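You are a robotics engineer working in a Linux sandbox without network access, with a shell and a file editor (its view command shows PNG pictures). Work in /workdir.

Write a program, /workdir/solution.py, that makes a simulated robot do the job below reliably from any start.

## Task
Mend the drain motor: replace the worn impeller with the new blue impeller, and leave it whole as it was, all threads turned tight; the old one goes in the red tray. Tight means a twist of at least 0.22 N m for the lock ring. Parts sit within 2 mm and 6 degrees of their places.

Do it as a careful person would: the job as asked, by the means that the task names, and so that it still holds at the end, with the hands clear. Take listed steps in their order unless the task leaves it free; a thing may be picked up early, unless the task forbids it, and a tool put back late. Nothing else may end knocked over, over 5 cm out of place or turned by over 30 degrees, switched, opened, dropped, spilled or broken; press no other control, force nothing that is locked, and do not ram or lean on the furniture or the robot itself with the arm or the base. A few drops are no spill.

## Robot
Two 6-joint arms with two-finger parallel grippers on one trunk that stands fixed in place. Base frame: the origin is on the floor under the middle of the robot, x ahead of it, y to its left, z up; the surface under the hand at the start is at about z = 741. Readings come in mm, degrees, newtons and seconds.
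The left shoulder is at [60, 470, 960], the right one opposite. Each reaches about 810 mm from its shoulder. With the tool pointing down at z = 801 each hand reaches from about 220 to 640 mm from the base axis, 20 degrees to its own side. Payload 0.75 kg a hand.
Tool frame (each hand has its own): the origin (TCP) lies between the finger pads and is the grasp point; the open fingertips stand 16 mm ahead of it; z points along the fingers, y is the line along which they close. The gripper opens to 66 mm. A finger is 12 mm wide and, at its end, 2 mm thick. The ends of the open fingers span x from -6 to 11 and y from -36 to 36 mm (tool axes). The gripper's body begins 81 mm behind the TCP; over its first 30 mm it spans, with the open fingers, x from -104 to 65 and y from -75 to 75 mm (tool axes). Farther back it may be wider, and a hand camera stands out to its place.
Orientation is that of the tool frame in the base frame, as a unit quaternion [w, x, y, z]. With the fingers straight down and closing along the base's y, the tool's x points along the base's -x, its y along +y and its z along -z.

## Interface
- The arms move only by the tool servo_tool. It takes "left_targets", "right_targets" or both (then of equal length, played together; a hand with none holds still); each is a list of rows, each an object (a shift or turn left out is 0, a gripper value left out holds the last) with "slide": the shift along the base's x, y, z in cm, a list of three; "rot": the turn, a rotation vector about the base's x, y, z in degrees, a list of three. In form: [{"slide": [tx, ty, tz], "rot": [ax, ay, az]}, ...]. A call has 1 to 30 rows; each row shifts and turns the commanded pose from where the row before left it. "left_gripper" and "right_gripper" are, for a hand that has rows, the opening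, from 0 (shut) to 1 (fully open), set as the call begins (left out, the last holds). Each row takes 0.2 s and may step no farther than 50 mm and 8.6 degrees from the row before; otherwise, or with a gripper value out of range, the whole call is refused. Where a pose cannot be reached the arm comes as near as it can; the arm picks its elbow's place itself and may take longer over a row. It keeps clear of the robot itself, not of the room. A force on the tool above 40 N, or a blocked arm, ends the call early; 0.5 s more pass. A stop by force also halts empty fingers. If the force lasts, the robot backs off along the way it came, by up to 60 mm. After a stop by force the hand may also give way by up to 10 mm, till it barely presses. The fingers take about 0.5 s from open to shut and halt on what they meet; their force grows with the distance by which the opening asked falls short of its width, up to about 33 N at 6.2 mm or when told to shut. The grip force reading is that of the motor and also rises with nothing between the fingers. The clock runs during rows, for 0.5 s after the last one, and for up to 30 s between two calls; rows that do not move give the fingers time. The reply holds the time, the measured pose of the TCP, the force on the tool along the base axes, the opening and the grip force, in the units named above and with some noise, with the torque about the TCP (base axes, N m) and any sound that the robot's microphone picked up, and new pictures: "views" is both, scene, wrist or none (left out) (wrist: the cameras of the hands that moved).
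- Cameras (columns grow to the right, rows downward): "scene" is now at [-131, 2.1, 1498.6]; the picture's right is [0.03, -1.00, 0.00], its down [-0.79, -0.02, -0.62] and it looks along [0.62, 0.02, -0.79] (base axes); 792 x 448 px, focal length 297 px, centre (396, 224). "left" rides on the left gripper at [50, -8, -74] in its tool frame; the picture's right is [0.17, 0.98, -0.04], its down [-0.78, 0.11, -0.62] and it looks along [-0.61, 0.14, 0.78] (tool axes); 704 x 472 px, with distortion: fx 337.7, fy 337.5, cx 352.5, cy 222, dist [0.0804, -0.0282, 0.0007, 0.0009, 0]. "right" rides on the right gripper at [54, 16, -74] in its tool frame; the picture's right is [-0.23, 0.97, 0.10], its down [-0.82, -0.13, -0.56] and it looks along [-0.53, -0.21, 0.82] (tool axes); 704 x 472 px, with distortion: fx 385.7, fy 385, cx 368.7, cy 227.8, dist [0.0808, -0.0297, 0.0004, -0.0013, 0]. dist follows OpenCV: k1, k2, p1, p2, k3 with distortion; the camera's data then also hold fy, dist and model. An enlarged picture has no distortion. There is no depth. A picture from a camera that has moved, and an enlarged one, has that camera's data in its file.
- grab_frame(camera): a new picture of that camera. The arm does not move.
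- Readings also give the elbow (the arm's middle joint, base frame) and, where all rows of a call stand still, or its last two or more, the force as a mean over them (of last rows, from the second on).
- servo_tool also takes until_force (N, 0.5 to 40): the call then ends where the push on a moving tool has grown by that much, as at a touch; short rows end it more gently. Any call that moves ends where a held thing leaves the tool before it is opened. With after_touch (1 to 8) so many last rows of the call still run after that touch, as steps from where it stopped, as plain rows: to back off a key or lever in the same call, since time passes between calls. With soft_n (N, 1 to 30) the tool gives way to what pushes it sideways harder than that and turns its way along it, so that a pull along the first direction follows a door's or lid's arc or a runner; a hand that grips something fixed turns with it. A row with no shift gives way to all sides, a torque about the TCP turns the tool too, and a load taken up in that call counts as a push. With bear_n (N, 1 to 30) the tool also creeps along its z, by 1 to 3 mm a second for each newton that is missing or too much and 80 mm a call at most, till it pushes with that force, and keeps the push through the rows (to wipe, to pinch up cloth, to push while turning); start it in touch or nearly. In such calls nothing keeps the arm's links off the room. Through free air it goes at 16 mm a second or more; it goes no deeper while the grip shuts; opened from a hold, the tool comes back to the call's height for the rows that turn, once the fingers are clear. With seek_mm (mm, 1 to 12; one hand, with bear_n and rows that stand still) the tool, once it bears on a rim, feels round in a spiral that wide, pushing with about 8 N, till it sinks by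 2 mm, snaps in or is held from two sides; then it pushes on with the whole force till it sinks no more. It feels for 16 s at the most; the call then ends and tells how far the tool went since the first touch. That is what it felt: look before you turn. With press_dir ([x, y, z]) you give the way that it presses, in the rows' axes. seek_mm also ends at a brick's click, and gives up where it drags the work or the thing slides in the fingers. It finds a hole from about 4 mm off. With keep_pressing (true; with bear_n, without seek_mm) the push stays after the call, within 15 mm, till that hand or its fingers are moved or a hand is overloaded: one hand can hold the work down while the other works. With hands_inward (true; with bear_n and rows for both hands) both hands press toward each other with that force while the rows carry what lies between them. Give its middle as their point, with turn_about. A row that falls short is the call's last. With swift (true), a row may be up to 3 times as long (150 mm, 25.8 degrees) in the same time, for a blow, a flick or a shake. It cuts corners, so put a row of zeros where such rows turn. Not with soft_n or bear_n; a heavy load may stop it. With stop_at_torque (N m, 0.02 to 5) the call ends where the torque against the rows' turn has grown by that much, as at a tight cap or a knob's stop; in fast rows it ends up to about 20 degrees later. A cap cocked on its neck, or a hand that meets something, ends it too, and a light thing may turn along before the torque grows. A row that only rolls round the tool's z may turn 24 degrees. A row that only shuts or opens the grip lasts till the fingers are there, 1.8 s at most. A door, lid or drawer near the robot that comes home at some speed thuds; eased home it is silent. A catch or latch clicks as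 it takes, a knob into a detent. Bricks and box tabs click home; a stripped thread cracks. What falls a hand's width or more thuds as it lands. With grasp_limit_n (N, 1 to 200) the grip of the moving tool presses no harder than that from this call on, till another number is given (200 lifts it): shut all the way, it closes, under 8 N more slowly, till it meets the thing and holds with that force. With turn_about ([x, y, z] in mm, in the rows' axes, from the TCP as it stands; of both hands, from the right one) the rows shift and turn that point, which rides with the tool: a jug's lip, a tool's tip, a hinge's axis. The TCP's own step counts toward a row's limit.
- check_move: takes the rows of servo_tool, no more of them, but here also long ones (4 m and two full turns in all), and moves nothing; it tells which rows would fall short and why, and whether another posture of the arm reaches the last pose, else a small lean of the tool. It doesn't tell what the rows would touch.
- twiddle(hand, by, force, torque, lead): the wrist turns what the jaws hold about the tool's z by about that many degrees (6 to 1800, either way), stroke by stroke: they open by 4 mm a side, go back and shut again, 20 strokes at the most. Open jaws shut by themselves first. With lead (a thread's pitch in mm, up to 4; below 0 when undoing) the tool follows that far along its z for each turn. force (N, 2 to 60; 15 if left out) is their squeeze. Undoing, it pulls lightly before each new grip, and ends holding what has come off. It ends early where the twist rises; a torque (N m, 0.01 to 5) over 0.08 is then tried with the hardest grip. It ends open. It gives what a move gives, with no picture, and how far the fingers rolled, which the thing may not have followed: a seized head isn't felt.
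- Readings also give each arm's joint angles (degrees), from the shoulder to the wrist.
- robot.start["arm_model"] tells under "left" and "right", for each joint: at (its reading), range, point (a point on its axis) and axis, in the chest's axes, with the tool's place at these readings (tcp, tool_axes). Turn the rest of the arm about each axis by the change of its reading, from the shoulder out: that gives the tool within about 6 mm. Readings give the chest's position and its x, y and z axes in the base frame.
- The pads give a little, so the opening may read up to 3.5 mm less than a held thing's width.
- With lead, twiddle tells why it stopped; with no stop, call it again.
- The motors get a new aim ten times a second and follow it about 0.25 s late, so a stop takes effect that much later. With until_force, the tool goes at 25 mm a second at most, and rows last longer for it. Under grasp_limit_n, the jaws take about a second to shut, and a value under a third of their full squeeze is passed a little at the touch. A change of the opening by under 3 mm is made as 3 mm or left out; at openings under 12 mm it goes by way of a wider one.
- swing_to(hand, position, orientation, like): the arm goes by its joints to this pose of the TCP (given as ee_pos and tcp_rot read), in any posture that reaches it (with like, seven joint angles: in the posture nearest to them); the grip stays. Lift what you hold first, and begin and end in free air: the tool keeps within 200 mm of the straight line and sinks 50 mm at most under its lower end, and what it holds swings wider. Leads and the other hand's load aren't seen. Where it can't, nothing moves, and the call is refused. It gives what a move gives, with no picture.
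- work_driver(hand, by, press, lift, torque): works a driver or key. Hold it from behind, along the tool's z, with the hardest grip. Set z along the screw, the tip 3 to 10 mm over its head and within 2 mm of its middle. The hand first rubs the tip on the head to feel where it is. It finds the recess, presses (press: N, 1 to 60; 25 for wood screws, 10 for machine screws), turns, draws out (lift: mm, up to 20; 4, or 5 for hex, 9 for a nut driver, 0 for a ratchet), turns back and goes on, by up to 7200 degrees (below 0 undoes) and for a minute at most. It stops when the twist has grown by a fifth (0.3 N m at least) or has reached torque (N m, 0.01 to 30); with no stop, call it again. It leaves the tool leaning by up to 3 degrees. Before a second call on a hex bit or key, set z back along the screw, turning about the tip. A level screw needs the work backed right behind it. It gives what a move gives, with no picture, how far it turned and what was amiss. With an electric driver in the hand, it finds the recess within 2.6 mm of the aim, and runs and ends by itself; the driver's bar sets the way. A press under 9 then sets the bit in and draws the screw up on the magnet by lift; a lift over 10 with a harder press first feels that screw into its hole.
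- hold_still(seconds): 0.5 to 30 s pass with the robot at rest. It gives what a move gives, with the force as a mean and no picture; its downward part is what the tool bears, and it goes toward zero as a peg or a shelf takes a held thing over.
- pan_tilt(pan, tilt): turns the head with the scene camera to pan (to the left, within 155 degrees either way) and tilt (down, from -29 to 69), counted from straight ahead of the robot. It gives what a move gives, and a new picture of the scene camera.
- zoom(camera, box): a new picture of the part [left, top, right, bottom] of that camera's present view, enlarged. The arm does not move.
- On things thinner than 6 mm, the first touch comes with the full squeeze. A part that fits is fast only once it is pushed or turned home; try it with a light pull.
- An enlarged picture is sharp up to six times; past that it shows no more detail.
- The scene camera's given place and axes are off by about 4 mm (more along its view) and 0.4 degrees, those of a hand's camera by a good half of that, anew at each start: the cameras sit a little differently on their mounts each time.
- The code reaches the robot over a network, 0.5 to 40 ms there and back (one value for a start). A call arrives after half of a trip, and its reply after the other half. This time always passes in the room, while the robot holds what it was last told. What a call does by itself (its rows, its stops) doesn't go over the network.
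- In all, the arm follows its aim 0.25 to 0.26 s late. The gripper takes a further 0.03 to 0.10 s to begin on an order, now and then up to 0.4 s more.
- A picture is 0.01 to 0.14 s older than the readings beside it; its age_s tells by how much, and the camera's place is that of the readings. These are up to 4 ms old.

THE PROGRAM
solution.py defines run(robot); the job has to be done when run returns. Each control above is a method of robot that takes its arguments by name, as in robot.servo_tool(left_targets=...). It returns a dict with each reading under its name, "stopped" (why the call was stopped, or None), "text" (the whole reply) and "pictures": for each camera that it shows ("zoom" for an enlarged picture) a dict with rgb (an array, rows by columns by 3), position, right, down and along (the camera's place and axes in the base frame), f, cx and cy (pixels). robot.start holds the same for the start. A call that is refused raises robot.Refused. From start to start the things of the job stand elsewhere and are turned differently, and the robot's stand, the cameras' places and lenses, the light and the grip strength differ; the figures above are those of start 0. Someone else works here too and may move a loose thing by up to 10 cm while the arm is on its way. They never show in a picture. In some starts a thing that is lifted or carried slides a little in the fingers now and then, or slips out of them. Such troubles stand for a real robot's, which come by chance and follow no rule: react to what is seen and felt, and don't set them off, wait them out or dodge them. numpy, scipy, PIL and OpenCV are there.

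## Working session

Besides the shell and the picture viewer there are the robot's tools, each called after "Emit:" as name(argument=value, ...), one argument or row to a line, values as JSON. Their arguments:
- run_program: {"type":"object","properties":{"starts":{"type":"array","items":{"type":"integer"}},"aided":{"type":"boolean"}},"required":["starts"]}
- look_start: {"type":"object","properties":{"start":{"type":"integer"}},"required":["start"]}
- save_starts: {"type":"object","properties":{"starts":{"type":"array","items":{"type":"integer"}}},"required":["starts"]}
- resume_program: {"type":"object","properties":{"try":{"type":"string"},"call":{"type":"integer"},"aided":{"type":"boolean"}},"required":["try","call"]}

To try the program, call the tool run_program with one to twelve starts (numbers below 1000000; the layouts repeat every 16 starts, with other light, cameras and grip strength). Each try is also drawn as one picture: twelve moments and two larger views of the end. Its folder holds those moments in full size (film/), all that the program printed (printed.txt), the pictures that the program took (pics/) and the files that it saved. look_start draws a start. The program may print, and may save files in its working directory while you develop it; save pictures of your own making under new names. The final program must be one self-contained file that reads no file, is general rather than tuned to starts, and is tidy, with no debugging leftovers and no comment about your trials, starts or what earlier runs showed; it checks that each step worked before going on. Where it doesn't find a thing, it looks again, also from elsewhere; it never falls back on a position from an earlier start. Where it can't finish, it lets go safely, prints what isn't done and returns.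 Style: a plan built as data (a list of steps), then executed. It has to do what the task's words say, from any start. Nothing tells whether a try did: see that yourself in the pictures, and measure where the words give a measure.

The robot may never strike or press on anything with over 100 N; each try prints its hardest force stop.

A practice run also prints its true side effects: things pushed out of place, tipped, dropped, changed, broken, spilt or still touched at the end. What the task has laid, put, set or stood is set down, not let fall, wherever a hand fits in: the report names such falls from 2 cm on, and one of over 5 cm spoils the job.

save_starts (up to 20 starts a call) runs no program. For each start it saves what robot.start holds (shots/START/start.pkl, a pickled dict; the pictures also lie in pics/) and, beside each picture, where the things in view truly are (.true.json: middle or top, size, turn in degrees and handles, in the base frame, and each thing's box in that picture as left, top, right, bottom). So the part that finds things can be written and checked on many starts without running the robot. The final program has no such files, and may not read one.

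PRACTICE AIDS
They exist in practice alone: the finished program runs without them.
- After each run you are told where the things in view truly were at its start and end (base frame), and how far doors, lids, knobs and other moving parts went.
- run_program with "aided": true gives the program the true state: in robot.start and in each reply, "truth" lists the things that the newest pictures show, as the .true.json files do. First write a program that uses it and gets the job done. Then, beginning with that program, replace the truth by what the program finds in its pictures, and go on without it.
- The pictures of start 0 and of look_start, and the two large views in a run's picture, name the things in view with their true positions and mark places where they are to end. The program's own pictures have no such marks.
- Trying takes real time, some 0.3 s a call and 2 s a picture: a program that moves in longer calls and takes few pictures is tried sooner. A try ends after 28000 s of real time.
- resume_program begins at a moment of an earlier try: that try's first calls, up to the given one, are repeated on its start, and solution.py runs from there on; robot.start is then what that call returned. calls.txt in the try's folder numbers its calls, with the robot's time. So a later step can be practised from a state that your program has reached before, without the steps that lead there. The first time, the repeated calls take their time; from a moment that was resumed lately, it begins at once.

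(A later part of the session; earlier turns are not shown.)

View /workdir/pics/all0.png

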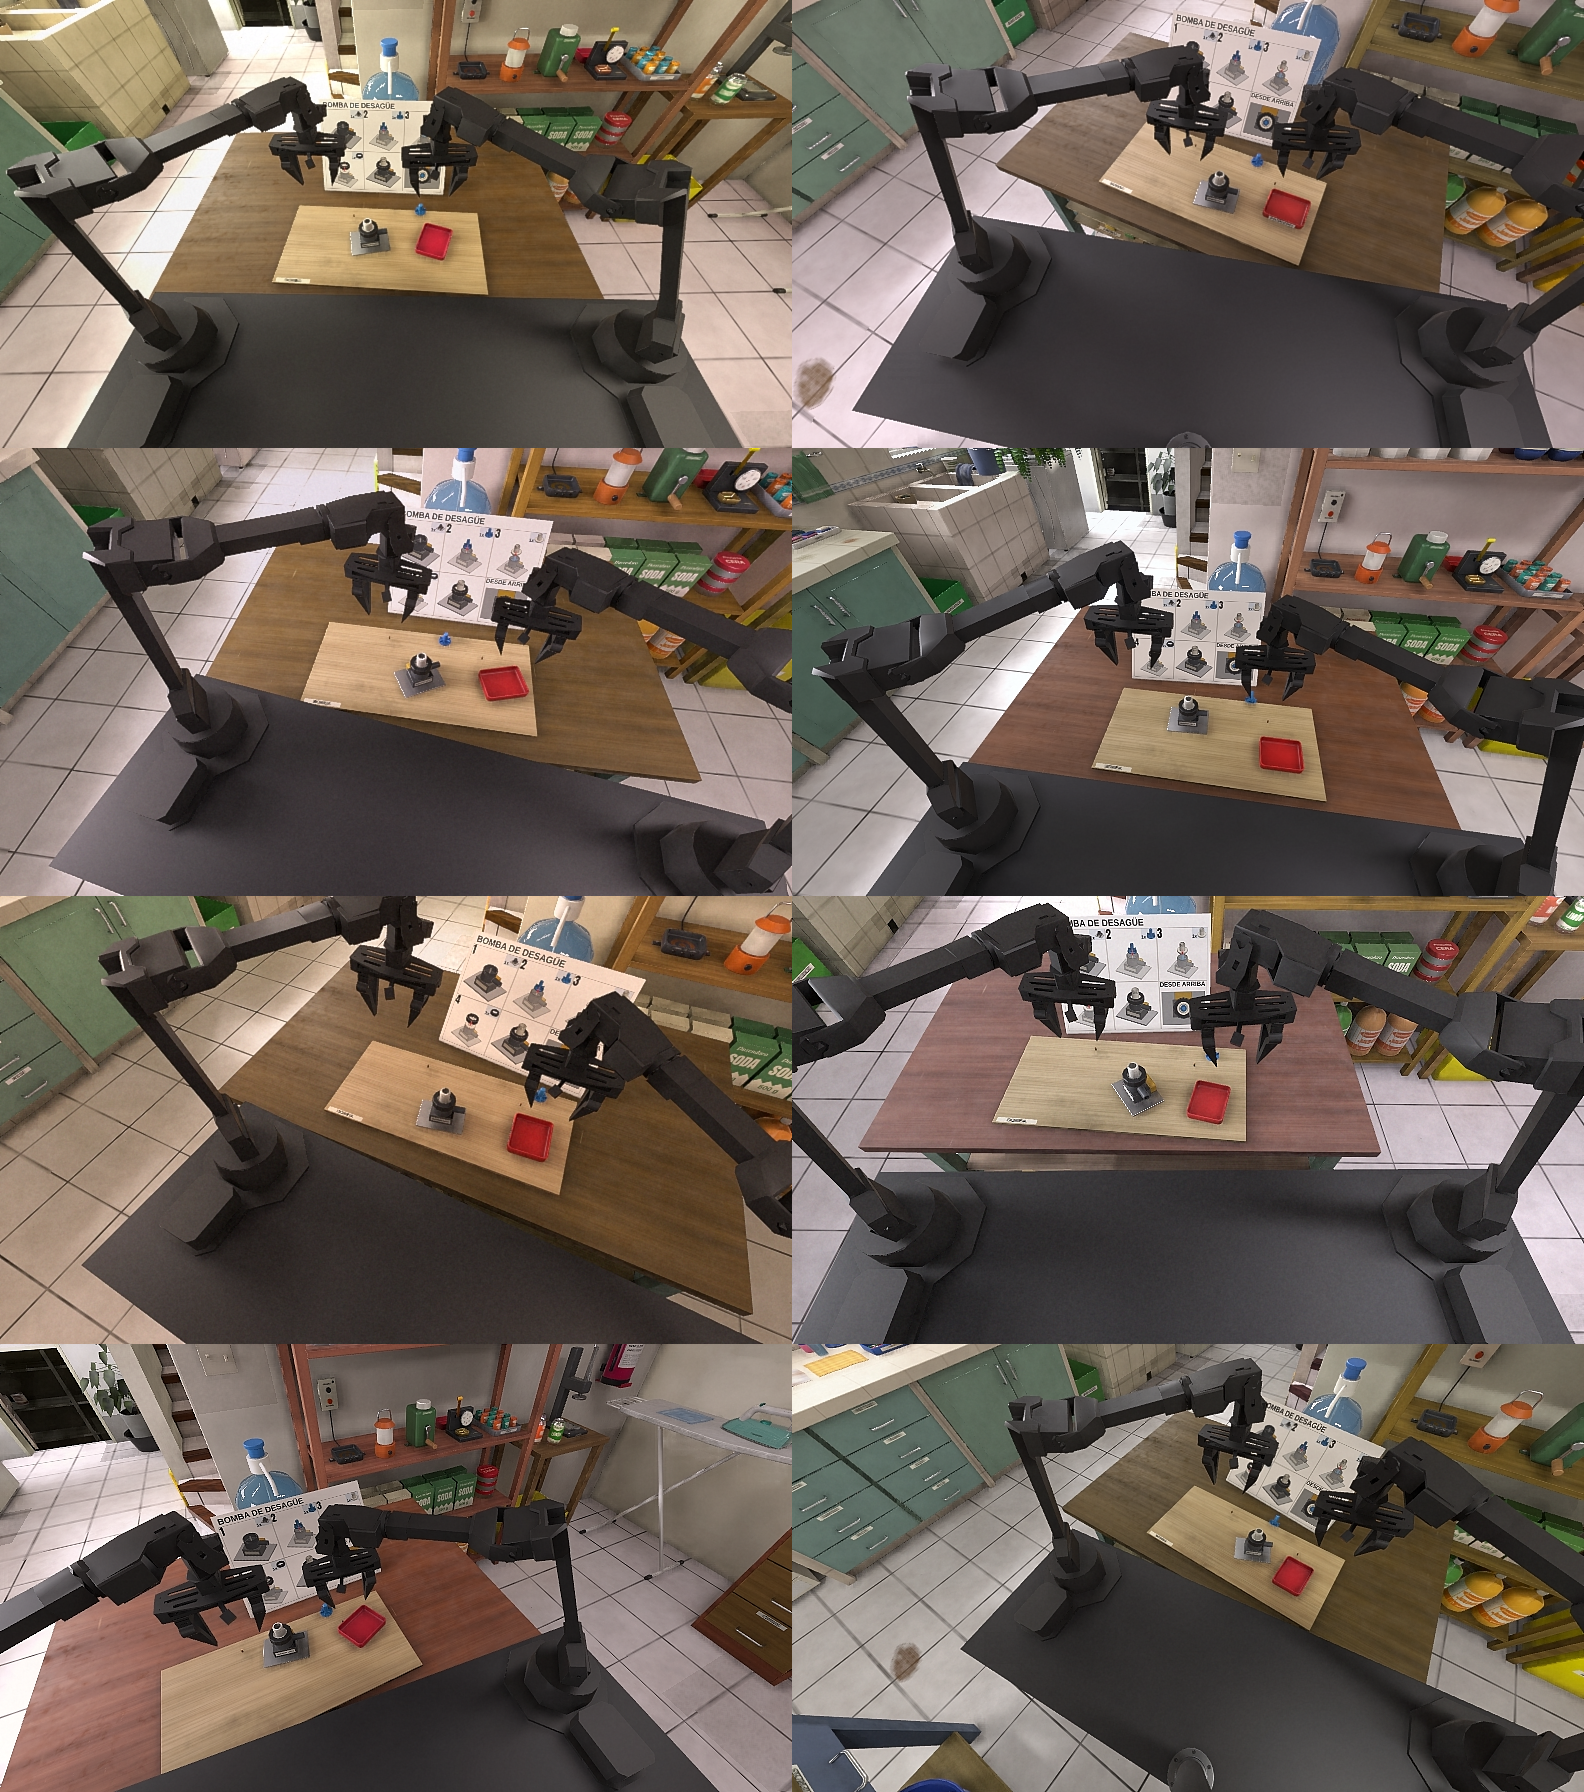

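View /workdir/pics/all1.png

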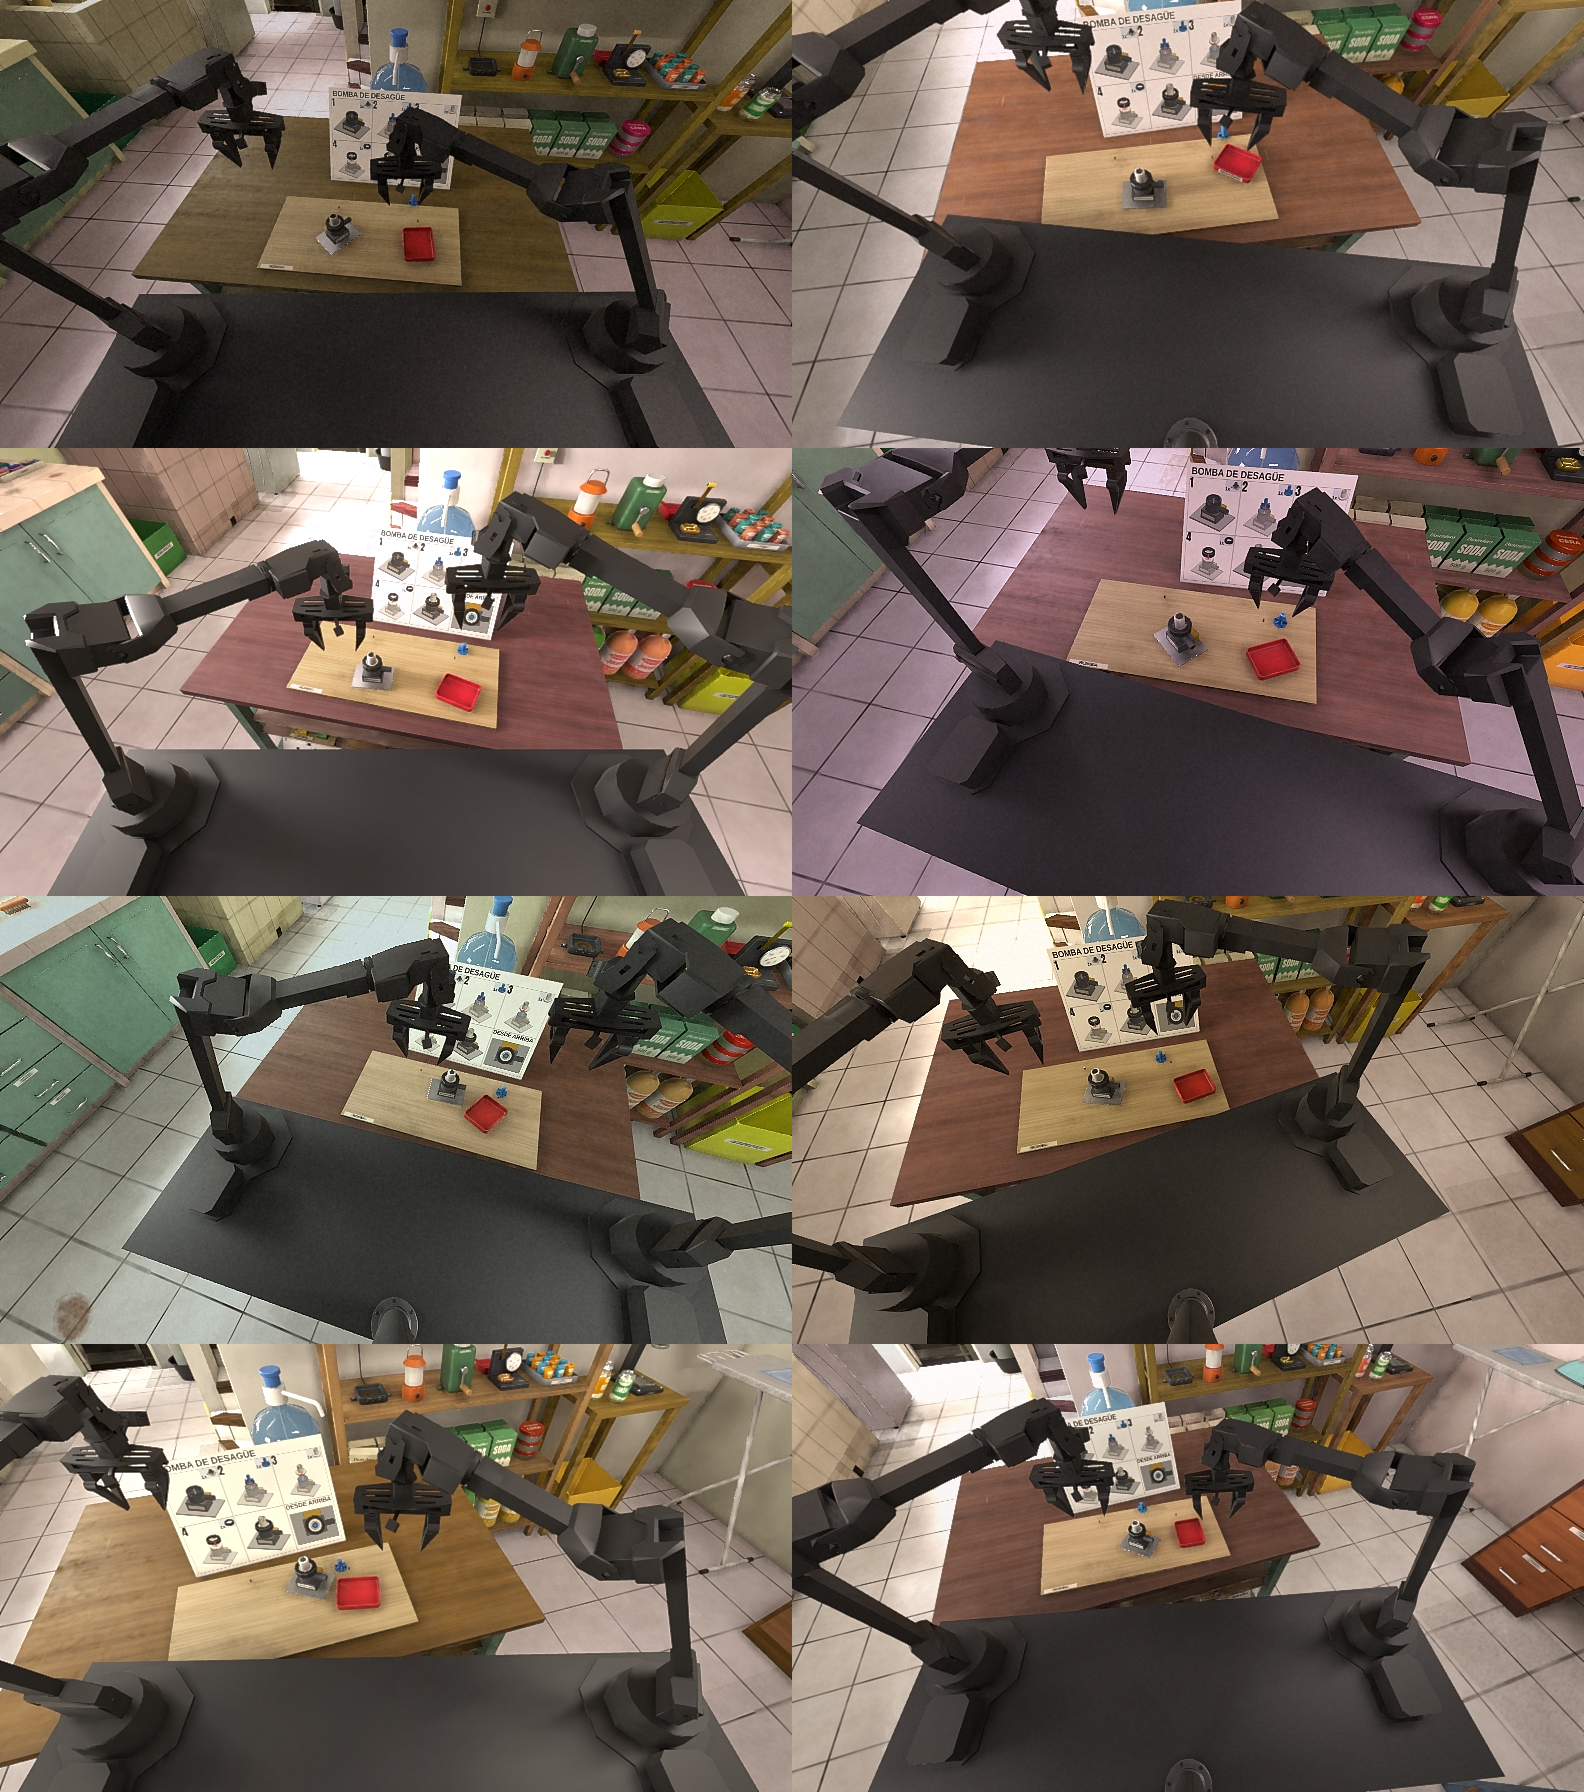

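```bash
cd /workdir; cat > solution.py <<'EOF'
import numpy as np, pickle
from scipy.spatial.transform import Rotation as Rot
def q2R(q): return Rot.from_quat([q[1],q[2],q[3],q[0]]).as_matrix()
def proj(c,p):
    d=np.array(p)-c['position']
    return np.array([c['cx']+c['f']*(d@c['right'])/(d@c['along']), c['cy']+c['f']*(d@c['down'])/(d@c['along'])])
def run(robot):
    s=robot.start
    print(s['truth'])
    T={t['name']:t for t in s['truth']}
    r=robot.servo_tool(left_targets=[{'slide':[0,3,0]}]*6,right_targets=[{'slide':[0,-3,0]}]*6,views='scene')
    print(r['text'])
    c=r['pictures']['scene']
    b=T['drain motor leaflet']['box'] if 'box' in T['drain motor leaflet'] else [318,99,445,195]
    z=robot.zoom(camera='scene',box=[310,95,455,200]); print(z['text']); print({k:v for k,v in z['pictures']['zoom'].items() if k!='rgb'}, z['pictures']['zoom']['rgb'].shape)
    u=proj(c,T['lock ring']['centre'])
    z=robot.zoom(camera='scene',box=[int(u[0]-40),int(u[1]-35),int(u[0]+92),int(u[1]+40)])
    print({k:v for k,v in z['pictures']['zoom'].items() if k!='rgb'}, z['pictures']['zoom']['rgb'].shape)
    p=np.array(r['left_ee_pos']); g=np.array(T['lock ring']['centre'])+[0,0,120]
    n=8
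    r=robot.servo_tool(left_targets=[{'slide':list((g-p)/10/n)}]*n,views='wrist'); print(r['text'])
    r=robot.servo_tool(left_targets=[{'slide':[0,0,-1.5]}]*4,views='both'); print(r['text'])
    print(r['truth'])
    z=robot.zoom(camera='scene',box=[int(u[0]-66),int(u[1]-55),int(u[0]+66),int(u[1]+20)])
    z=robot.zoom(camera='left',box=[200,50,500,250])
    print({k:v for k,v in z['pictures']['zoom'].items() if k!='rgb'}, z['pictures']['zoom']['rgb'].shape)
EOF
```

```text
(no output)
```

Emit:
run_program(
  starts=[0],
  aided=true,
)

```text
start 0: the program ran to its end; ended at 5 s after 7 calls; force stops 0; side effects: none; picture: runs/002_start0/film.png
truly, at the start (base frame, mm): drain motor middle [390.0, 101.0, 786.0], turned -80.0 degrees; blue impeller middle [516.0, -56.0, 768.0], turned -17.0 degrees; pump cover middle [390.0, 101.0, 833.0], turned -80.0 degrees; lock ring middle [390.0, 101.0, 819.0], turned -80.0 degrees; worn impeller middle [390.0, 101.0, 818.0], turned -80.0 degrees; scrap top [388.0, -94.0, 755.0], turned -19.0 degrees; red tray middle [388.0, -94.0, 762.0], turned -19.0 degrees; drain motor parts board middle [381.0, 61.0, 751.0], turned -93.0 degrees; drain motor leaflet middle [705.0, 67.0, 873.0], turned -92.0 degrees
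truly, at the end (base frame, mm): drain motor middle [390.0, 101.0, 786.0], turned -80.0 degrees; blue impeller middle [516.0, -56.0, 768.0], turned -17.0 degrees; pump cover middle [390.0, 101.0, 833.0], turned -80.0 degrees; lock ring middle [390.0, 101.0, 819.0], turned -80.0 degrees; worn impeller middle [390.0, 101.0, 818.0], turned -80.0 degrees; scrap top [388.0, -94.0, 755.0], turned -19.0 degrees; drain motor parts board middle [381.0, 61.0, 751.0], turned -93.0 degrees; red tray middle [388.0, -94.0, 762.0], turned -19.0 degrees; drain motor leaflet middle [705.0, 67.0, 873.0], turned -92.0 degrees
ight_elbow: [115.0, -426.1, 1258.2]
left joints allow a turn about the tool's z of: [220.0, -120.0]
chest position: [0.0, -0.0, 960.1]
chest axes: [[1.0, 0.0, 0.0], [0.0, 1.0, 0.0], [0.0, 0.0, 1.0]]
head pan, tilt: [1.5, 51.9]
time_s: 5.3
left_ee_pos: [387.0, 103.3, 879.8]
left_tcp_rot: [-0.004, 0.004, 1.0, 0.003]
left_force: [0.2, -1.1, 2.8]
left_wrist_torque: [0.04, 0.05, -0.05]
left_gripper_width: 66.0
left_gripper_force: 0.1
left_joint angles: [48.2, 32.4, 0.0, 77.4, 0.2, 70.8, 47.7]
left_elbow: [201.1, 312.9, 1181.0]
right_ee_pos: [345.0, -244.4, 1027.3]
right_tcp_rot: [-0.01, -0.004, 1.0, -0.008]
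right_force: [5.0, 4.5, 1.7]
right_wrist_torque: [-0.05, 0.05, -0.09]
right_gripper_width: 66.0
right_gripper_force: 0.1
right_joint angles: [38.4, 2.1, 0.0, 93.8, 0.0, 85.6, 37.8]
right_elbow: [115.0, -426.1, 1258.2]
left joints allow a turn about the tool's z of: [220.0, -120.0]
chest position: [0.0, -0.0, 960.1]
chest axes: [[1.0, 0.0, 0.0], [0.0, 1.0, 0.0], [0.0, 0.0, 1.0]]
head pan, tilt: [1.5, 51.9]
[{'name': 'drain motor', 'centre': [390.0, 101.0, 786.0], 'size': [116.0, 87.0, 69.0], 'yaw': -80.0, 'tilt': 0, 'foot_top_z': [751.0, 821.0]}, {'name': 'blue impeller', 'centre': [516.0, -56.0, 768.0], 'size': [36.0, 36.0, 33.0], 'yaw': -17.0, 'tilt': 0, 'foot_top_z': [751.0, 784.0]}, {'name': 'pump cover', 'centre': [390.0, 101.0, 833.0], 'size': [47.0, 47.0, 40.0], 'yaw': -80.0, 'tilt': 0, 'foot_top_z': [813.0, 853.0]}, {'name': 'lock ring', 'centre': [390.0, 101.0, 819.0], 'size': [57.0, 57.0, 16.0], 'yaw': -80.0, 'tilt': 0, 'foot_top_z': [811.0, 827.0]}, {'name': 'worn impeller', 'centre': [390.0, 101.0, 818.0], 'size': [36.0, 36.0, 33.0], 'yaw': -80.0, 'tilt': 0, 'foot_top_z': [801.0, 834.0]}, {'name': 'scrap', 'top': [388.0, -94.0, 755.0], 'size': [104.0, 84.0], 'yaw': -19.0}, {'name': 'drain motor parts board', 'centre': [381.0, 61.0, 751.0], 'size': [597.0, 289.0, 20.0], 'yaw': -93.0, 'tilt': 0, 'foot_top_z': [741.0, 761.0]}, {'name': 'red tray', 'centre': [388.0, -94.0, 762.0], 'size': [110.0, 90.0, 22.0], 'yaw': -19.0, 'tilt': 0, 'foot_top_z': [751.0, 773.0]}, {'name': 'drain motor leaflet', 'centre': [705.0, 67.0, 873.0], 'size': [420.0, 193.0, 265.0], 'yaw': -92.0, 'tilt': 0, 'foot_top_z': [741.0, 1006.0]}]
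{'position': array([337.3,  95.5, 954.1]), 'right': array([-0.1649,  0.9852,  0.0462]), 'down': array([0.7833, 0.1024, 0.6132]), 'along': array([ 0.5994,  0.1373, -0.7886]), 'f': 804.3, 'cx': 358.1, 'cy': 404.8, 'age_s': 0.103} (474, 704, 3)
```

```bash
cd /workdir; ls -R runs/002_start0; cat runs/002_start0/calls.txt; grep -n "position'" runs/002_start0/printed.txt | cut -c1-300
```

```text
runs/002_start0:
calls.txt
film
film.png
pics
printed.txt
solution.py

runs/002_start0/film:
00_0s.png
01_0s.png
02_2s.png
03_2s.png
04_2s.png
05_2s.png
06_5s.png
07_5s.png
08_5s.png
09_5s.png
10_5s.png
11_5s.png

runs/002_start0/pics:
000_left.json
000_left.png
000_right.json
000_right.png
000_scene.json
000_scene.png
001_scene.json
001_scene.png
002_zoom.json
002_zoom.png
003_zoom.json
003_zoom.png
004_left.json
004_left.png
005_left.json
005_left.png
005_scene.json
005_scene.png
006_zoom.json
006_zoom.png
007_zoom.json
007_zoom.png
1 1.8 s servo_tool
2 1.8 s zoom
3 1.8 s zoom
4 4.0 s servo_tool
5 5.3 s servo_tool
6 5.4 s zoom
7 5.4 s zoom
25:{'position': array([-131.1,    2.1, 1498.6]), 'right': array([ 0.0267, -0.9996,  0.    ]), 'down': array([-0.7863, -0.021 , -0.6175]), 'along': array([ 0.6173,  0.0165, -0.7866]), 'f': 1265.4, 'cx': 453.6, 'cy': 550.4, 'age_s': 0.119} (448, 792, 3)
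26:{'position': array([-131. ,    2.1, 1498.6]), 'right': array([ 0.0267, -0.9996,  0.    ]), 'down': array([-0.7863, -0.021 , -0.6175]), 'along': array([ 0.6173,  0.0165, -0.7866]), 'f': 1771.5, 'cx': 419.9, 'cy': 197.1, 'age_s': 0.126} (448, 792, 3)
70:{'position': array([337.3,  95.5, 954.1]), 'right': array([-0.1649,  0.9852,  0.0462]), 'down': array([0.7833, 0.1024, 0.6132]), 'along': array([ 0.5994,  0.1373, -0.7886]), 'f': 804.3, 'cx': 358.1, 'cy': 404.8, 'age_s': 0.103} (474, 704, 3)
```

```bash
cd /workdir; cat > mont.py <<'EOF'
import sys
from PIL import Image, ImageDraw
# usage: mont.py out cols scale files...
out,cols,sc=sys.argv[1],int(sys.argv[2]),float(sys.argv[3])
fs=sys.argv[4:]
ims=[Image.open(f).convert('RGB') for f in fs]
ims=[i.resize((int(i.width*sc),int(i.height*sc)),Image.LANCZOS) for i in ims]
w=max(i.width for i in ims);h=max(i.height for i in ims)
rows=(len(ims)+cols-1)//cols
W=Image.new('RGB',(w*cols,h*rows))
for k,i in enumerate(ims):
    ImageDraw.Draw(i).text((2,2),'/'.join(fs[k].split('/')[-3:]).replace('/pics','')[-34:],fill=(255,255,0))
    W.paste(i,((k%cols)*w,(k//cols)*h))
W.save(out)
EOF
R=runs/002_start0/pics; python3 mont.py pics/m.png 2 1 $R/002_zoom.png $R/003_zoom.png $R/004_left.png $R/005_left.png $R/006_zoom.png $R/007_zoom.png
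```

```text
(no output)
```

View /workdir/pics/m.png

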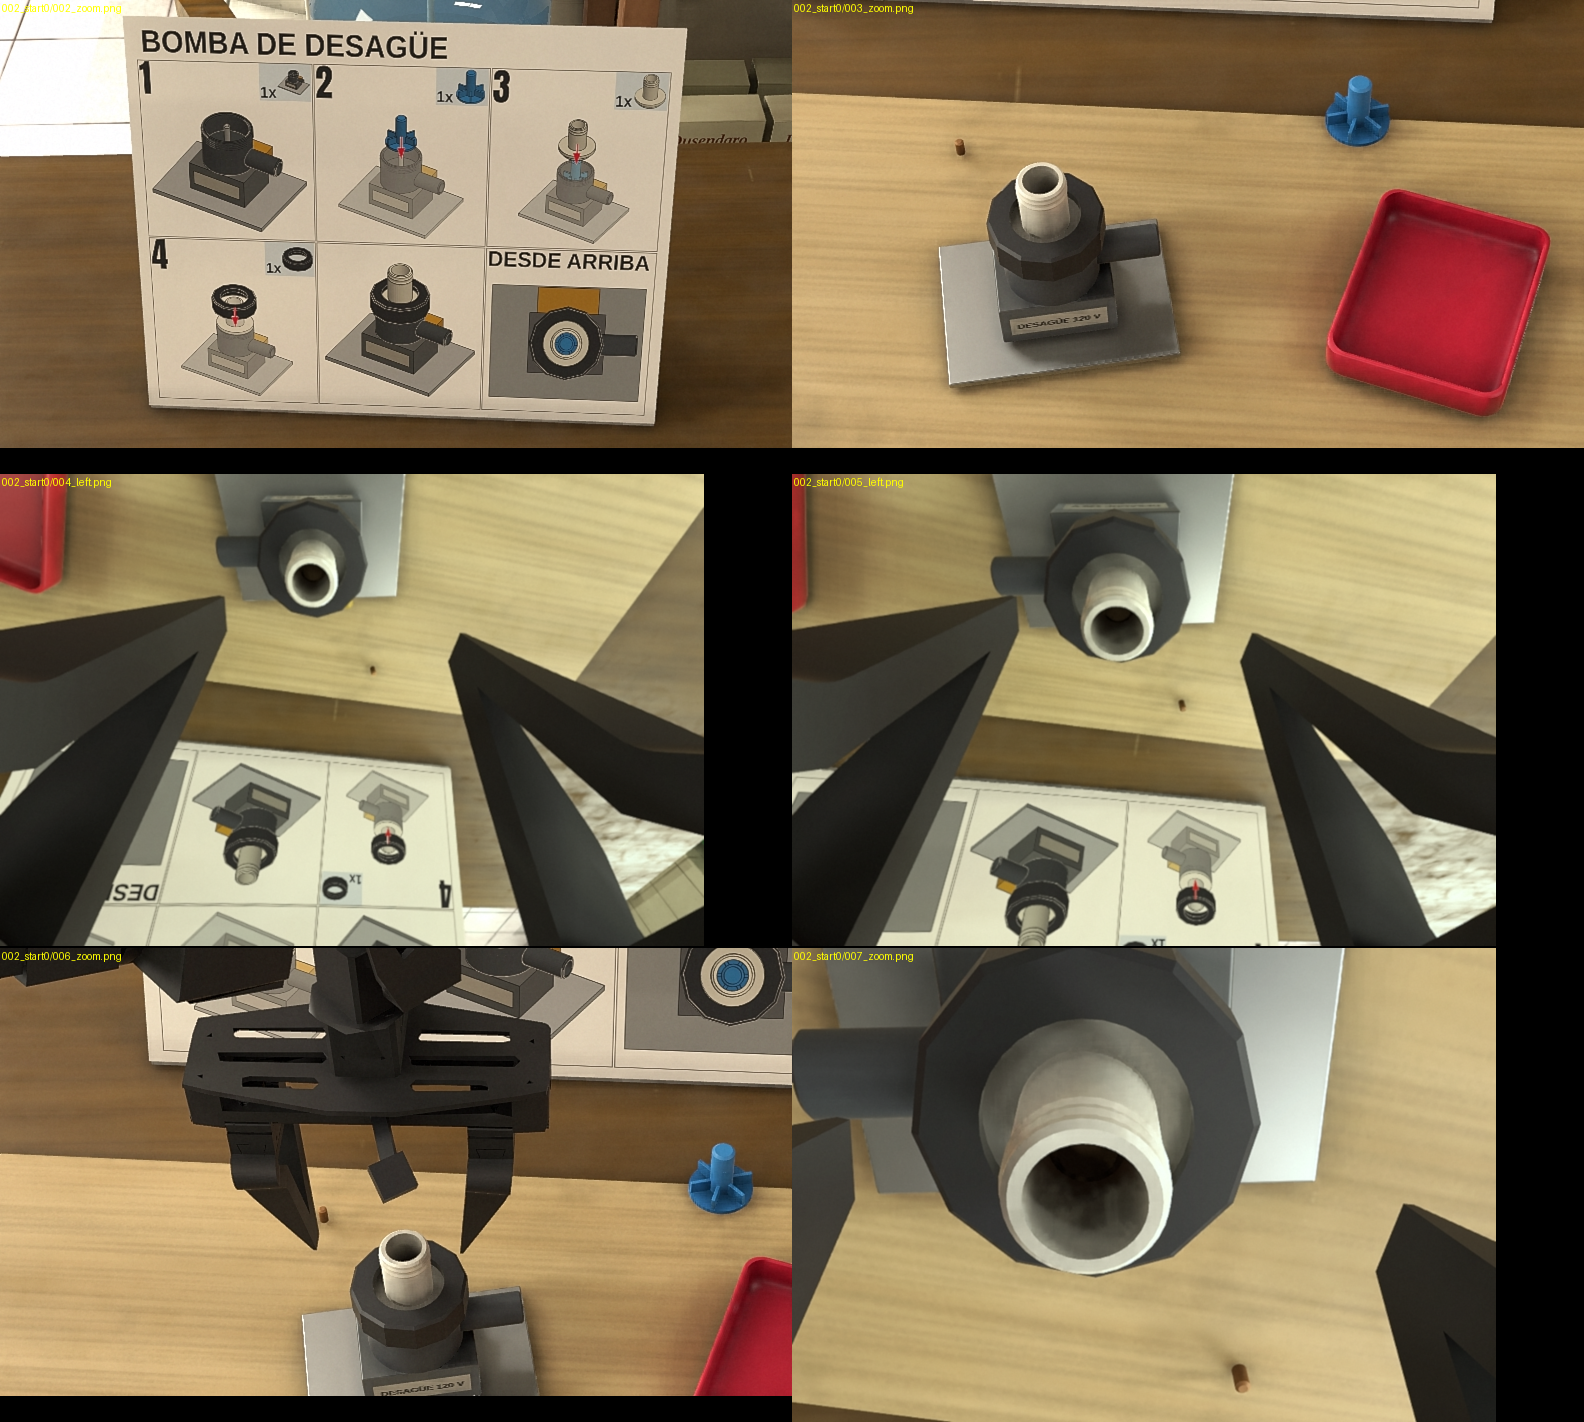

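```bash
cd /workdir; cat > solution.py <<'EOF'
import numpy as np, pickle, os
from scipy.spatial.transform import Rotation as Rot
def q2R(q): return Rot.from_quat([q[1],q[2],q[3],q[0]]).as_matrix()
def run(robot):
    print(os.getcwd())
    s=robot.start
    T={t['name']:t for t in s['truth']}
    log=[]
    def st(rows,tag='',**k):
        r=robot.servo_tool(left_targets=rows,**k)
        print(tag,r['time_s'],r['left_ee_pos'],r['left_tcp_rot'],r['left_force'],r['left_wrist_torque'],r['left_gripper_width'],r['left_joint angles'],r['stopped'])
        log.append(r); return r
    p=np.array(s['left_ee_pos']); g=np.array(T['lock ring']['centre'])+[0,0,70]
    n=8
    print('goal',g)
    r=st([{'slide':list((g-p)/10/n)}]*n,'go',views='wrist')
    for i in range(2): st([{}],'zero')
    for ax in range(3):
        for sg,n in ((1,6),(-1,8),(1,2)):
            for i in range(n):
                v=[0,0,0]; v[ax]=0.1*sg
                st([{'slide':v}],str(v),views='wrist' if i==n-1 else 'none')
    for g in (0.7,0.35,0.0,1.0):
        st([{}]*2,'grip',left_gripper=g,views='wrist')
    for a in (45,45,-135,-45,90):
        n=int(abs(a)/15)
        st([{'rot':[0,0,a/n]}]*n,'rot',views='wrist')
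    pickle.dump(log,open('log.pkl','wb'))
EOF
```

```text
(no output)
```

Emit:
run_program(
  starts=[0],
  aided=true,
)

```text
start 0: the program ran to its end; ended at 52 s after 60 calls; force stops 0; side effects: none; picture: runs/003_start0/film.png
truly, at the start (base frame, mm): drain motor middle [390.0, 101.0, 786.0], turned -80.0 degrees; blue impeller middle [516.0, -56.0, 768.0], turned -17.0 degrees; pump cover middle [390.0, 101.0, 833.0], turned -80.0 degrees; lock ring middle [390.0, 101.0, 819.0], turned -80.0 degrees; worn impeller middle [390.0, 101.0, 818.0], turned -80.0 degrees; scrap top [388.0, -94.0, 755.0], turned -19.0 degrees; red tray middle [388.0, -94.0, 762.0], turned -19.0 degrees; drain motor parts board middle [381.0, 61.0, 751.0], turned -93.0 degrees; drain motor leaflet middle [705.0, 67.0, 873.0], turned -92.0 degrees
truly, at the end (base frame, mm): drain motor middle [390.0, 101.0, 786.0], turned -80.0 degrees; blue impeller middle [516.0, -56.0, 768.0], turned -17.0 degrees; pump cover middle [390.0, 101.0, 833.0], turned -80.0 degrees; lock ring middle [390.0, 101.0, 819.0], turned -80.0 degrees; worn impeller middle [390.0, 101.0, 818.0], turned -80.0 degrees; scrap top [388.0, -94.0, 755.0], turned -19.0 degrees; drain motor parts board middle [381.0, 61.0, 751.0], turned -93.0 degrees; red tray middle [388.0, -94.0, 762.0], turned -19.0 degrees; drain motor leaflet middle [705.0, 67.0, 873.0], turned -92.0 degrees
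2.7, -0.2] [0.07, 0.03, -0.03] 66.0 [48.0, 32.8, 0.0, 75.6, 0.2, 73.6, 47.6] None
[0, 0, -0.1] 34.5 [388.3, 104.4, 885.3] [-0.011, 0.003, 1.0, 0.011] [1.2, -2.0, 0.4] [0.04, 0.05, -0.03] 66.0 [48.0, 32.8, 0.0, 75.6, 0.2, 73.3, 47.6] None
[0, 0, -0.1] 35.3 [388.3, 104.3, 885.3] [-0.011, 0.003, 1.0, 0.011] [0.7, -1.3, -0.4] [0.03, 0.05, -0.05] 66.0 [48.0, 32.8, 0.0, 75.6, 0.2, 73.3, 47.6] None
[0, 0, -0.1] 36.0 [388.7, 104.0, 885.3] [-0.01, 0.003, 1.0, 0.01] [-1.1, 2.0, 0.1] [0.06, 0.04, -0.04] 66.0 [48.0, 32.8, 0.0, 75.6, 0.2, 73.2, 47.6] None
[0, 0, -0.1] 36.7 [389.1, 103.5, 885.5] [-0.009, 0.003, 1.0, 0.009] [0.8, -1.1, -0.1] [0.03, 0.07, -0.06] 66.0 [48.0, 32.8, 0.0, 75.6, 0.2, 73.0, 47.6] None
[0, 0, -0.1] 37.5 [389.3, 103.3, 885.5] [-0.009, 0.003, 1.0, 0.008] [-0.4, 0.2, 0.3] [0.03, 0.02, -0.06] 66.0 [48.0, 32.8, 0.0, 75.6, 0.2, 72.9, 47.6] None
[0, 0, 0.1] 38.2 [389.3, 103.3, 885.5] [-0.009, 0.003, 1.0, 0.008] [0.5, -0.3, 1.2] [0.05, 0.04, -0.08] 66.0 [48.0, 32.8, 0.0, 75.6, 0.2, 72.9, 47.6] None
[0, 0, 0.1] 38.9 [389.3, 103.3, 885.5] [-0.009, 0.003, 1.0, 0.008] [0.9, 0.3, -0.1] [0.03, 0.0, -0.01] 66.0 [48.0, 32.8, 0.0, 75.6, 0.2, 72.9, 47.6] None
grip 40.1 [389.3, 103.3, 885.5] [-0.009, 0.003, 1.0, 0.008] [2.7, -2.5, 1.8] [0.05, 0.08, -0.06] 46.0 [48.0, 32.8, 0.0, 75.6, 0.1, 72.9, 47.6] None
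grip 41.2 [389.4, 103.3, 885.5] [-0.009, 0.003, 1.0, 0.008] [2.8, -3.2, 0.6] [0.03, 0.08, -0.04] 22.9 [48.0, 32.8, 0.0, 75.6, 0.1, 72.9, 47.6] None
grip 42.8 [389.4, 103.3, 885.5] [-0.009, 0.003, 1.0, 0.008] [2.7, -3.1, 0.5] [0.01, 0.04, -0.02] 0.0 [48.0, 32.8, 0.0, 75.6, 0.1, 72.9, 47.6] None
grip 44.1 [389.4, 103.3, 885.5] [-0.009, 0.003, 1.0, 0.008] [2.8, -2.9, 0.5] [0.01, 0.07, -0.05] 65.8 [48.0, 32.8, 0.0, 75.6, 0.1, 72.9, 47.6] None
rot 45.5 [389.6, 103.1, 885.4] [-0.004, -0.379, 0.926, 0.01] [3.2, -2.3, 0.4] [0.0, 0.04, -0.09] 65.8 [48.0, 32.8, 0.0, 75.6, 0.1, 72.8, 92.5] None
rot 46.6 [389.4, 103.3, 885.4] [0.0, -0.703, 0.711, 0.011] [1.7, -1.8, 0.4] [0.03, 0.08, -0.08] 65.8 [48.0, 32.8, 0.0, 75.6, 0.1, 72.9, 137.3] None
rot 49.0 [388.9, 104.5, 885.5] [-0.013, 0.38, 0.925, 0.006] [-1.3, 1.5, 0.8] [0.06, 0.06, 0.07] 65.8 [48.0, 32.8, 0.0, 75.6, 0.0, 73.2, 3.4] None
rot 50.1 [388.9, 104.4, 885.5] [-0.014, 0.704, 0.71, 0.001] [-1.8, 1.4, 0.0] [0.07, 0.05, 0.07] 65.8 [48.0, 32.8, 0.0, 75.6, 0.0, 73.2, -41.6] None
rot 51.8 [388.1, 104.4, 885.3] [-0.011, 0.007, 1.0, 0.01] [0.5, -0.2, -0.3] [0.07, -0.02, -0.11] 65.8 [48.0, 32.8, 0.0, 75.6, 0.2, 73.3, 47.1] None
```

```bash
cd /workdir; ls runs/003*; cut -c1-150 runs/003*/printed.txt | sed 's/, /,/g' | cut -c1-120
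```

```text
calls.txt
film
film.png
log.pkl
pics
printed.txt
solution.py
/workdir/runs/003_start0
goal [390. 101. 889.]
go 2.2 [386.8,106.4,889.8] [-0.01,0.004,1.0,0.009] [-4.5,5.3,0.9] [0.04,0.05,-0.06] 66.0 [48.0,31.9,0.0,76.3,0.2,73.3,47
zero 2.9 [387.1,106.1,889.6] [-0.01,0.004,1.0,0.009] [-5.5,5.8,0.9] [0.05,0.05,-0.08] 66.0 [48.0,32.0,0.0,76.2,0.2,73.3,
zero 3.6 [387.1,106.1,889.6] [-0.01,0.004,1.0,0.009] [-4.9,5.4,-0.3] [0.07,0.05,-0.12] 66.0 [48.0,32.0,0.0,76.2,0.2,73.3
[0.1,0,0] 4.4 [387.9,105.2,888.4] [-0.009,0.004,1.0,0.009] [-4.5,6.2,-0.1] [0.02,0.03,-0.04] 66.0 [48.0,32.3,0.0,75.9,0.
[0.1,0,0] 5.1 [388.3,104.7,888.1] [-0.009,0.004,1.0,0.008] [-5.2,6.4,0.4] [-0.01,0.01,-0.03] 66.0 [48.0,32.4,0.0,75.8,0.
[0.1,0,0] 5.8 [389.2,103.9,887.9] [-0.009,0.004,1.0,0.008] [-4.6,6.0,-0.5] [-0.08,-0.05,0.0] 66.0 [48.0,32.6,0.0,75.5,0.
[0.1,0,0] 6.6 [389.7,103.0,887.7] [-0.009,0.004,1.0,0.008] [-6.1,6.0,-0.8] [-0.04,-0.03,0.06] 66.0 [48.0,32.8,0.0,75.2,0
[0.1,0,0] 7.3 [390.1,102.9,887.8] [-0.009,0.004,1.0,0.008] [-5.6,5.9,-0.4] [-0.05,0.0,0.01] 66.0 [48.0,32.9,0.0,75.0,0.2
[0.1,0,0] 8.0 [391.6,102.8,888.7] [-0.009,0.003,1.0,0.008] [-5.7,5.1,-0.3] [-0.06,-0.03,0.09] 66.0 [47.9,33.0,0.0,74.6,0
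[-0.1,0,0] 8.8 [391.6,102.8,888.7] [-0.009,0.003,1.0,0.008] [-3.3,3.6,-0.6] [0.0,-0.03,0.0] 66.0 [47.9,33.0,0.0,74.6,0.2
[-0.1,0,0] 9.5 [392.0,102.4,888.7] [-0.008,0.003,1.0,0.007] [-0.4,0.9,0.7] [0.04,0.03,0.01] 66.0 [47.9,33.0,0.0,74.6,0.2
[-0.1,0,0] 10.2 [392.5,102.0,888.8] [-0.007,0.003,1.0,0.006] [1.5,-1.8,1.0] [0.08,0.08,-0.02] 66.0 [47.9,33.0,0.0,74.6,0
[-0.1,0,0] 11.0 [392.6,101.9,888.8] [-0.006,0.003,1.0,0.005] [2.3,-3.4,2.1] [0.03,0.08,0.03] 66.0 [47.9,33.0,0.0,74.6,0.
[-0.1,0,0] 11.7 [391.3,103.4,886.4] [-0.009,0.003,1.0,0.008] [5.0,-4.1,0.5] [0.05,0.03,-0.04] 66.0 [47.9,33.0,0.0,75.0,0
[-0.1,0,0] 12.4 [391.2,103.5,886.1] [-0.009,0.003,1.0,0.008] [4.3,-4.0,1.5] [0.04,0.04,-0.02] 66.0 [47.9,33.0,0.0,75.1,0
[-0.1,0,0] 13.2 [390.0,104.2,885.0] [-0.01,0.003,1.0,0.01] [5.6,-4.4,-0.3] [0.03,0.03,-0.1] 66.0 [47.9,33.0,0.0,75.3,0.2
[-0.1,0,0] 13.9 [389.9,103.9,884.9] [-0.009,0.003,1.0,0.009] [4.3,-4.6,-0.5] [0.06,0.05,-0.09] 66.0 [47.9,33.0,0.0,75.4,
[0.1,0,0] 14.7 [389.9,103.9,884.9] [-0.009,0.003,1.0,0.009] [4.7,-4.1,0.9] [0.05,0.04,-0.09] 66.0 [47.9,33.0,0.0,75.4,0.
[0.1,0,0] 15.4 [389.8,103.9,884.9] [-0.01,0.003,1.0,0.01] [-0.2,-0.2,-1.0] [-0.05,-0.06,-0.07] 66.0 [47.9,33.0,0.0,75.4,
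[0,0.1,0] 16.1 [389.8,104.0,884.9] [-0.01,0.003,1.0,0.01] [3.2,-2.6,-1.0] [0.05,0.03,-0.02] 66.0 [47.9,33.0,0.0,75.4,0.2
[0,0.1,0] 16.9 [389.6,104.0,884.1] [-0.009,0.003,1.0,0.009] [5.3,-4.0,-0.4] [0.05,0.02,0.01] 66.0 [47.9,33.0,0.0,75.5,0.
[0,0.1,0] 17.6 [389.1,104.5,882.7] [-0.01,0.003,1.0,0.01] [4.0,-5.9,0.4] [0.06,0.05,0.02] 66.0 [47.9,33.0,0.0,75.8,0.2,7
[0,0.1,0] 18.4 [388.0,105.5,881.5] [-0.012,0.003,1.0,0.011] [5.0,-6.0,-0.7] [0.04,0.02,-0.03] 66.0 [47.9,33.0,0.0,76.1,0
[0,0.1,0] 19.1 [387.5,106.4,880.4] [-0.012,0.003,1.0,0.012] [5.7,-6.8,-0.5] [0.05,0.04,0.04] 66.0 [47.9,33.0,0.0,76.3,0.
[0,0.1,0] 19.8 [387.5,107.3,880.3] [-0.012,0.002,1.0,0.012] [5.7,-7.1,-1.6] [0.05,0.08,0.07] 66.0 [47.9,32.8,0.0,76.6,0.
[0,-0.1,0] 20.6 [387.5,107.3,880.3] [-0.012,0.002,1.0,0.012] [4.0,-5.0,-2.6] [0.04,0.0,0.06] 66.0 [47.9,32.8,0.0,76.6,0.
[0,-0.1,0] 21.3 [387.5,107.3,880.3] [-0.012,0.002,1.0,0.012] [2.3,-2.2,-3.0] [-0.03,-0.02,0.04] 66.0 [47.9,32.8,0.0,76.6
[0,-0.1,0] 22.0 [387.3,107.5,880.3] [-0.013,0.002,1.0,0.013] [0.1,-0.5,-2.2] [-0.05,-0.04,0.02] 66.0 [47.9,32.8,0.0,76.6
[0,-0.1,0] 22.8 [387.1,107.7,880.3] [-0.013,0.002,1.0,0.013] [-1.3,1.3,-2.6] [-0.05,-0.05,0.01] 66.0 [47.9,32.8,0.0,76.6
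[0,-0.1,0] 23.5 [387.3,107.6,880.7] [-0.013,0.002,1.0,0.013] [-1.9,2.9,-2.0] [0.0,-0.03,-0.03] 66.0 [47.9,32.8,0.0,76.5,
[0,-0.1,0] 24.2 [388.0,106.9,882.4] [-0.012,0.002,1.0,0.012] [-2.2,3.2,-2.1] [-0.08,-0.02,-0.05] 66.0 [47.9,32.8,0.0,76.
[0,-0.1,0] 24.9 [388.1,106.2,883.0] [-0.012,0.002,1.0,0.011] [-2.4,3.0,-1.9] [-0.03,-0.03,-0.11] 66.0 [47.9,32.8,0.0,76.
[0,-0.1,0] 25.7 [388.5,104.1,885.4] [-0.01,0.003,1.0,0.009] [-3.4,5.1,-1.3] [-0.05,-0.04,-0.09] 66.0 [48.0,32.8,0.0,75.6
[0,0.1,0] 26.4 [388.5,104.1,885.4] [-0.01,0.003,1.0,0.009] [-0.2,1.6,0.0] [0.02,0.02,-0.04] 66.0 [48.0,32.8,0.0,75.6,0.2
[0,0.1,0] 27.2 [388.5,104.1,885.4] [-0.01,0.003,1.0,0.009] [-0.7,0.8,-0.2] [0.07,0.03,-0.01] 66.0 [48.0,32.8,0.0,75.6,0.
[0,0,0.1] 27.9 [388.5,104.1,885.4] [-0.01,0.003,1.0,0.009] [-1.3,1.2,-0.4] [-0.07,-0.04,-0.02] 66.0 [48.0,32.8,0.0,75.6,
[0,0,0.1] 28.6 [388.2,104.6,885.4] [-0.011,0.003,1.0,0.01] [-1.8,2.2,-1.8] [-0.05,-0.06,0.02] 66.0 [48.0,32.8,0.0,75.6,0
[0,0,0.1] 29.4 [388.1,104.6,885.4] [-0.011,0.003,1.0,0.01] [-1.0,2.0,-1.5] [-0.07,-0.01,-0.03] 66.0 [48.0,32.8,0.0,75.6,
[0,0,0.1] 30.1 [387.6,105.0,885.1] [-0.012,0.003,1.0,0.012] [-2.6,2.6,-2.5] [-0.04,-0.04,0.0] 66.0 [48.0,32.8,0.0,75.6,0
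[0,0,0.1] 30.8 [387.3,105.3,885.1] [-0.013,0.003,1.0,0.013] [-1.8,2.7,-1.5] [-0.06,-0.05,-0.05] 66.0 [48.0,32.8,0.0,75.6
[0,0,0.1] 31.6 [387.2,105.9,885.4] [-0.014,0.003,1.0,0.013] [-0.6,1.6,-1.5] [-0.07,-0.07,-0.03] 66.0 [48.0,32.8,0.0,75.6
[0,0,-0.1] 32.3 [387.2,105.9,885.4] [-0.014,0.003,1.0,0.013] [-2.7,2.2,-2.1] [0.04,0.03,-0.05] 66.0 [48.0,32.8,0.0,75.6,
[0,0,-0.1] 33.1 [387.3,105.7,885.4] [-0.013,0.003,1.0,0.013] [-1.2,1.6,-1.5] [0.07,0.05,-0.01] 66.0 [48.0,32.8,0.0,75.6,
[0,0,-0.1] 33.8 [387.6,105.4,885.3] [-0.012,0.003,1.0,0.012] [-1.4,2.7,-0.2] [0.07,0.03,-0.03] 66.0 [48.0,32.8,0.0,75.6,
[0,0,-0.1] 34.5 [388.3,104.4,885.3] [-0.011,0.003,1.0,0.011] [1.2,-2.0,0.4] [0.04,0.05,-0.03] 66.0 [48.0,32.8,0.0,75.6,0
[0,0,-0.1] 35.3 [388.3,104.3,885.3] [-0.011,0.003,1.0,0.011] [0.7,-1.3,-0.4] [0.03,0.05,-0.05] 66.0 [48.0,32.8,0.0,75.6,
[0,0,-0.1] 36.0 [388.7,104.0,885.3] [-0.01,0.003,1.0,0.01] [-1.1,2.0,0.1] [0.06,0.04,-0.04] 66.0 [48.0,32.8,0.0,75.6,0.2
[0,0,-0.1] 36.7 [389.1,103.5,885.5] [-0.009,0.003,1.0,0.009] [0.8,-1.1,-0.1] [0.03,0.07,-0.06] 66.0 [48.0,32.8,0.0,75.6,
[0,0,-0.1] 37.5 [389.3,103.3,885.5] [-0.009,0.003,1.0,0.008] [-0.4,0.2,0.3] [0.03,0.02,-0.06] 66.0 [48.0,32.8,0.0,75.6,0
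[0,0,0.1] 38.2 [389.3,103.3,885.5] [-0.009,0.003,1.0,0.008] [0.5,-0.3,1.2] [0.05,0.04,-0.08] 66.0 [48.0,32.8,0.0,75.6,0.
[0,0,0.1] 38.9 [389.3,103.3,885.5] [-0.009,0.003,1.0,0.008] [0.9,0.3,-0.1] [0.03,0.0,-0.01] 66.0 [48.0,32.8,0.0,75.6,0.2
grip 40.1 [389.3,103.3,885.5] [-0.009,0.003,1.0,0.008] [2.7,-2.5,1.8] [0.05,0.08,-0.06] 46.0 [48.0,32.8,0.0,75.6,0.1,72.
grip 41.2 [389.4,103.3,885.5] [-0.009,0.003,1.0,0.008] [2.8,-3.2,0.6] [0.03,0.08,-0.04] 22.9 [48.0,32.8,0.0,75.6,0.1,72.
grip 42.8 [389.4,103.3,885.5] [-0.009,0.003,1.0,0.008] [2.7,-3.1,0.5] [0.01,0.04,-0.02] 0.0 [48.0,32.8,0.0,75.6,0.1,72.9
grip 44.1 [389.4,103.3,885.5] [-0.009,0.003,1.0,0.008] [2.8,-2.9,0.5] [0.01,0.07,-0.05] 65.8 [48.0,32.8,0.0,75.6,0.1,72.
rot 45.5 [389.6,103.1,885.4] [-0.004,-0.379,0.926,0.01] [3.2,-2.3,0.4] [0.0,0.04,-0.09] 65.8 [48.0,32.8,0.0,75.6,0.1,72.
rot 46.6 [389.4,103.3,885.4] [0.0,-0.703,0.711,0.011] [1.7,-1.8,0.4] [0.03,0.08,-0.08] 65.8 [48.0,32.8,0.0,75.6,0.1,72.9
rot 49.0 [388.9,104.5,885.5] [-0.013,0.38,0.925,0.006] [-1.3,1.5,0.8] [0.06,0.06,0.07] 65.8 [48.0,32.8,0.0,75.6,0.0,73.2
rot 50.1 [388.9,104.4,885.5] [-0.014,0.704,0.71,0.001] [-1.8,1.4,0.0] [0.07,0.05,0.07] 65.8 [48.0,32.8,0.0,75.6,0.0,73.2
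rot 51.8 [388.1,104.4,885.3] [-0.011,0.007,1.0,0.01] [0.5,-0.2,-0.3] [0.07,-0.02,-0.11] 65.8 [48.0,32.8,0.0,75.6,0.2,73.
```

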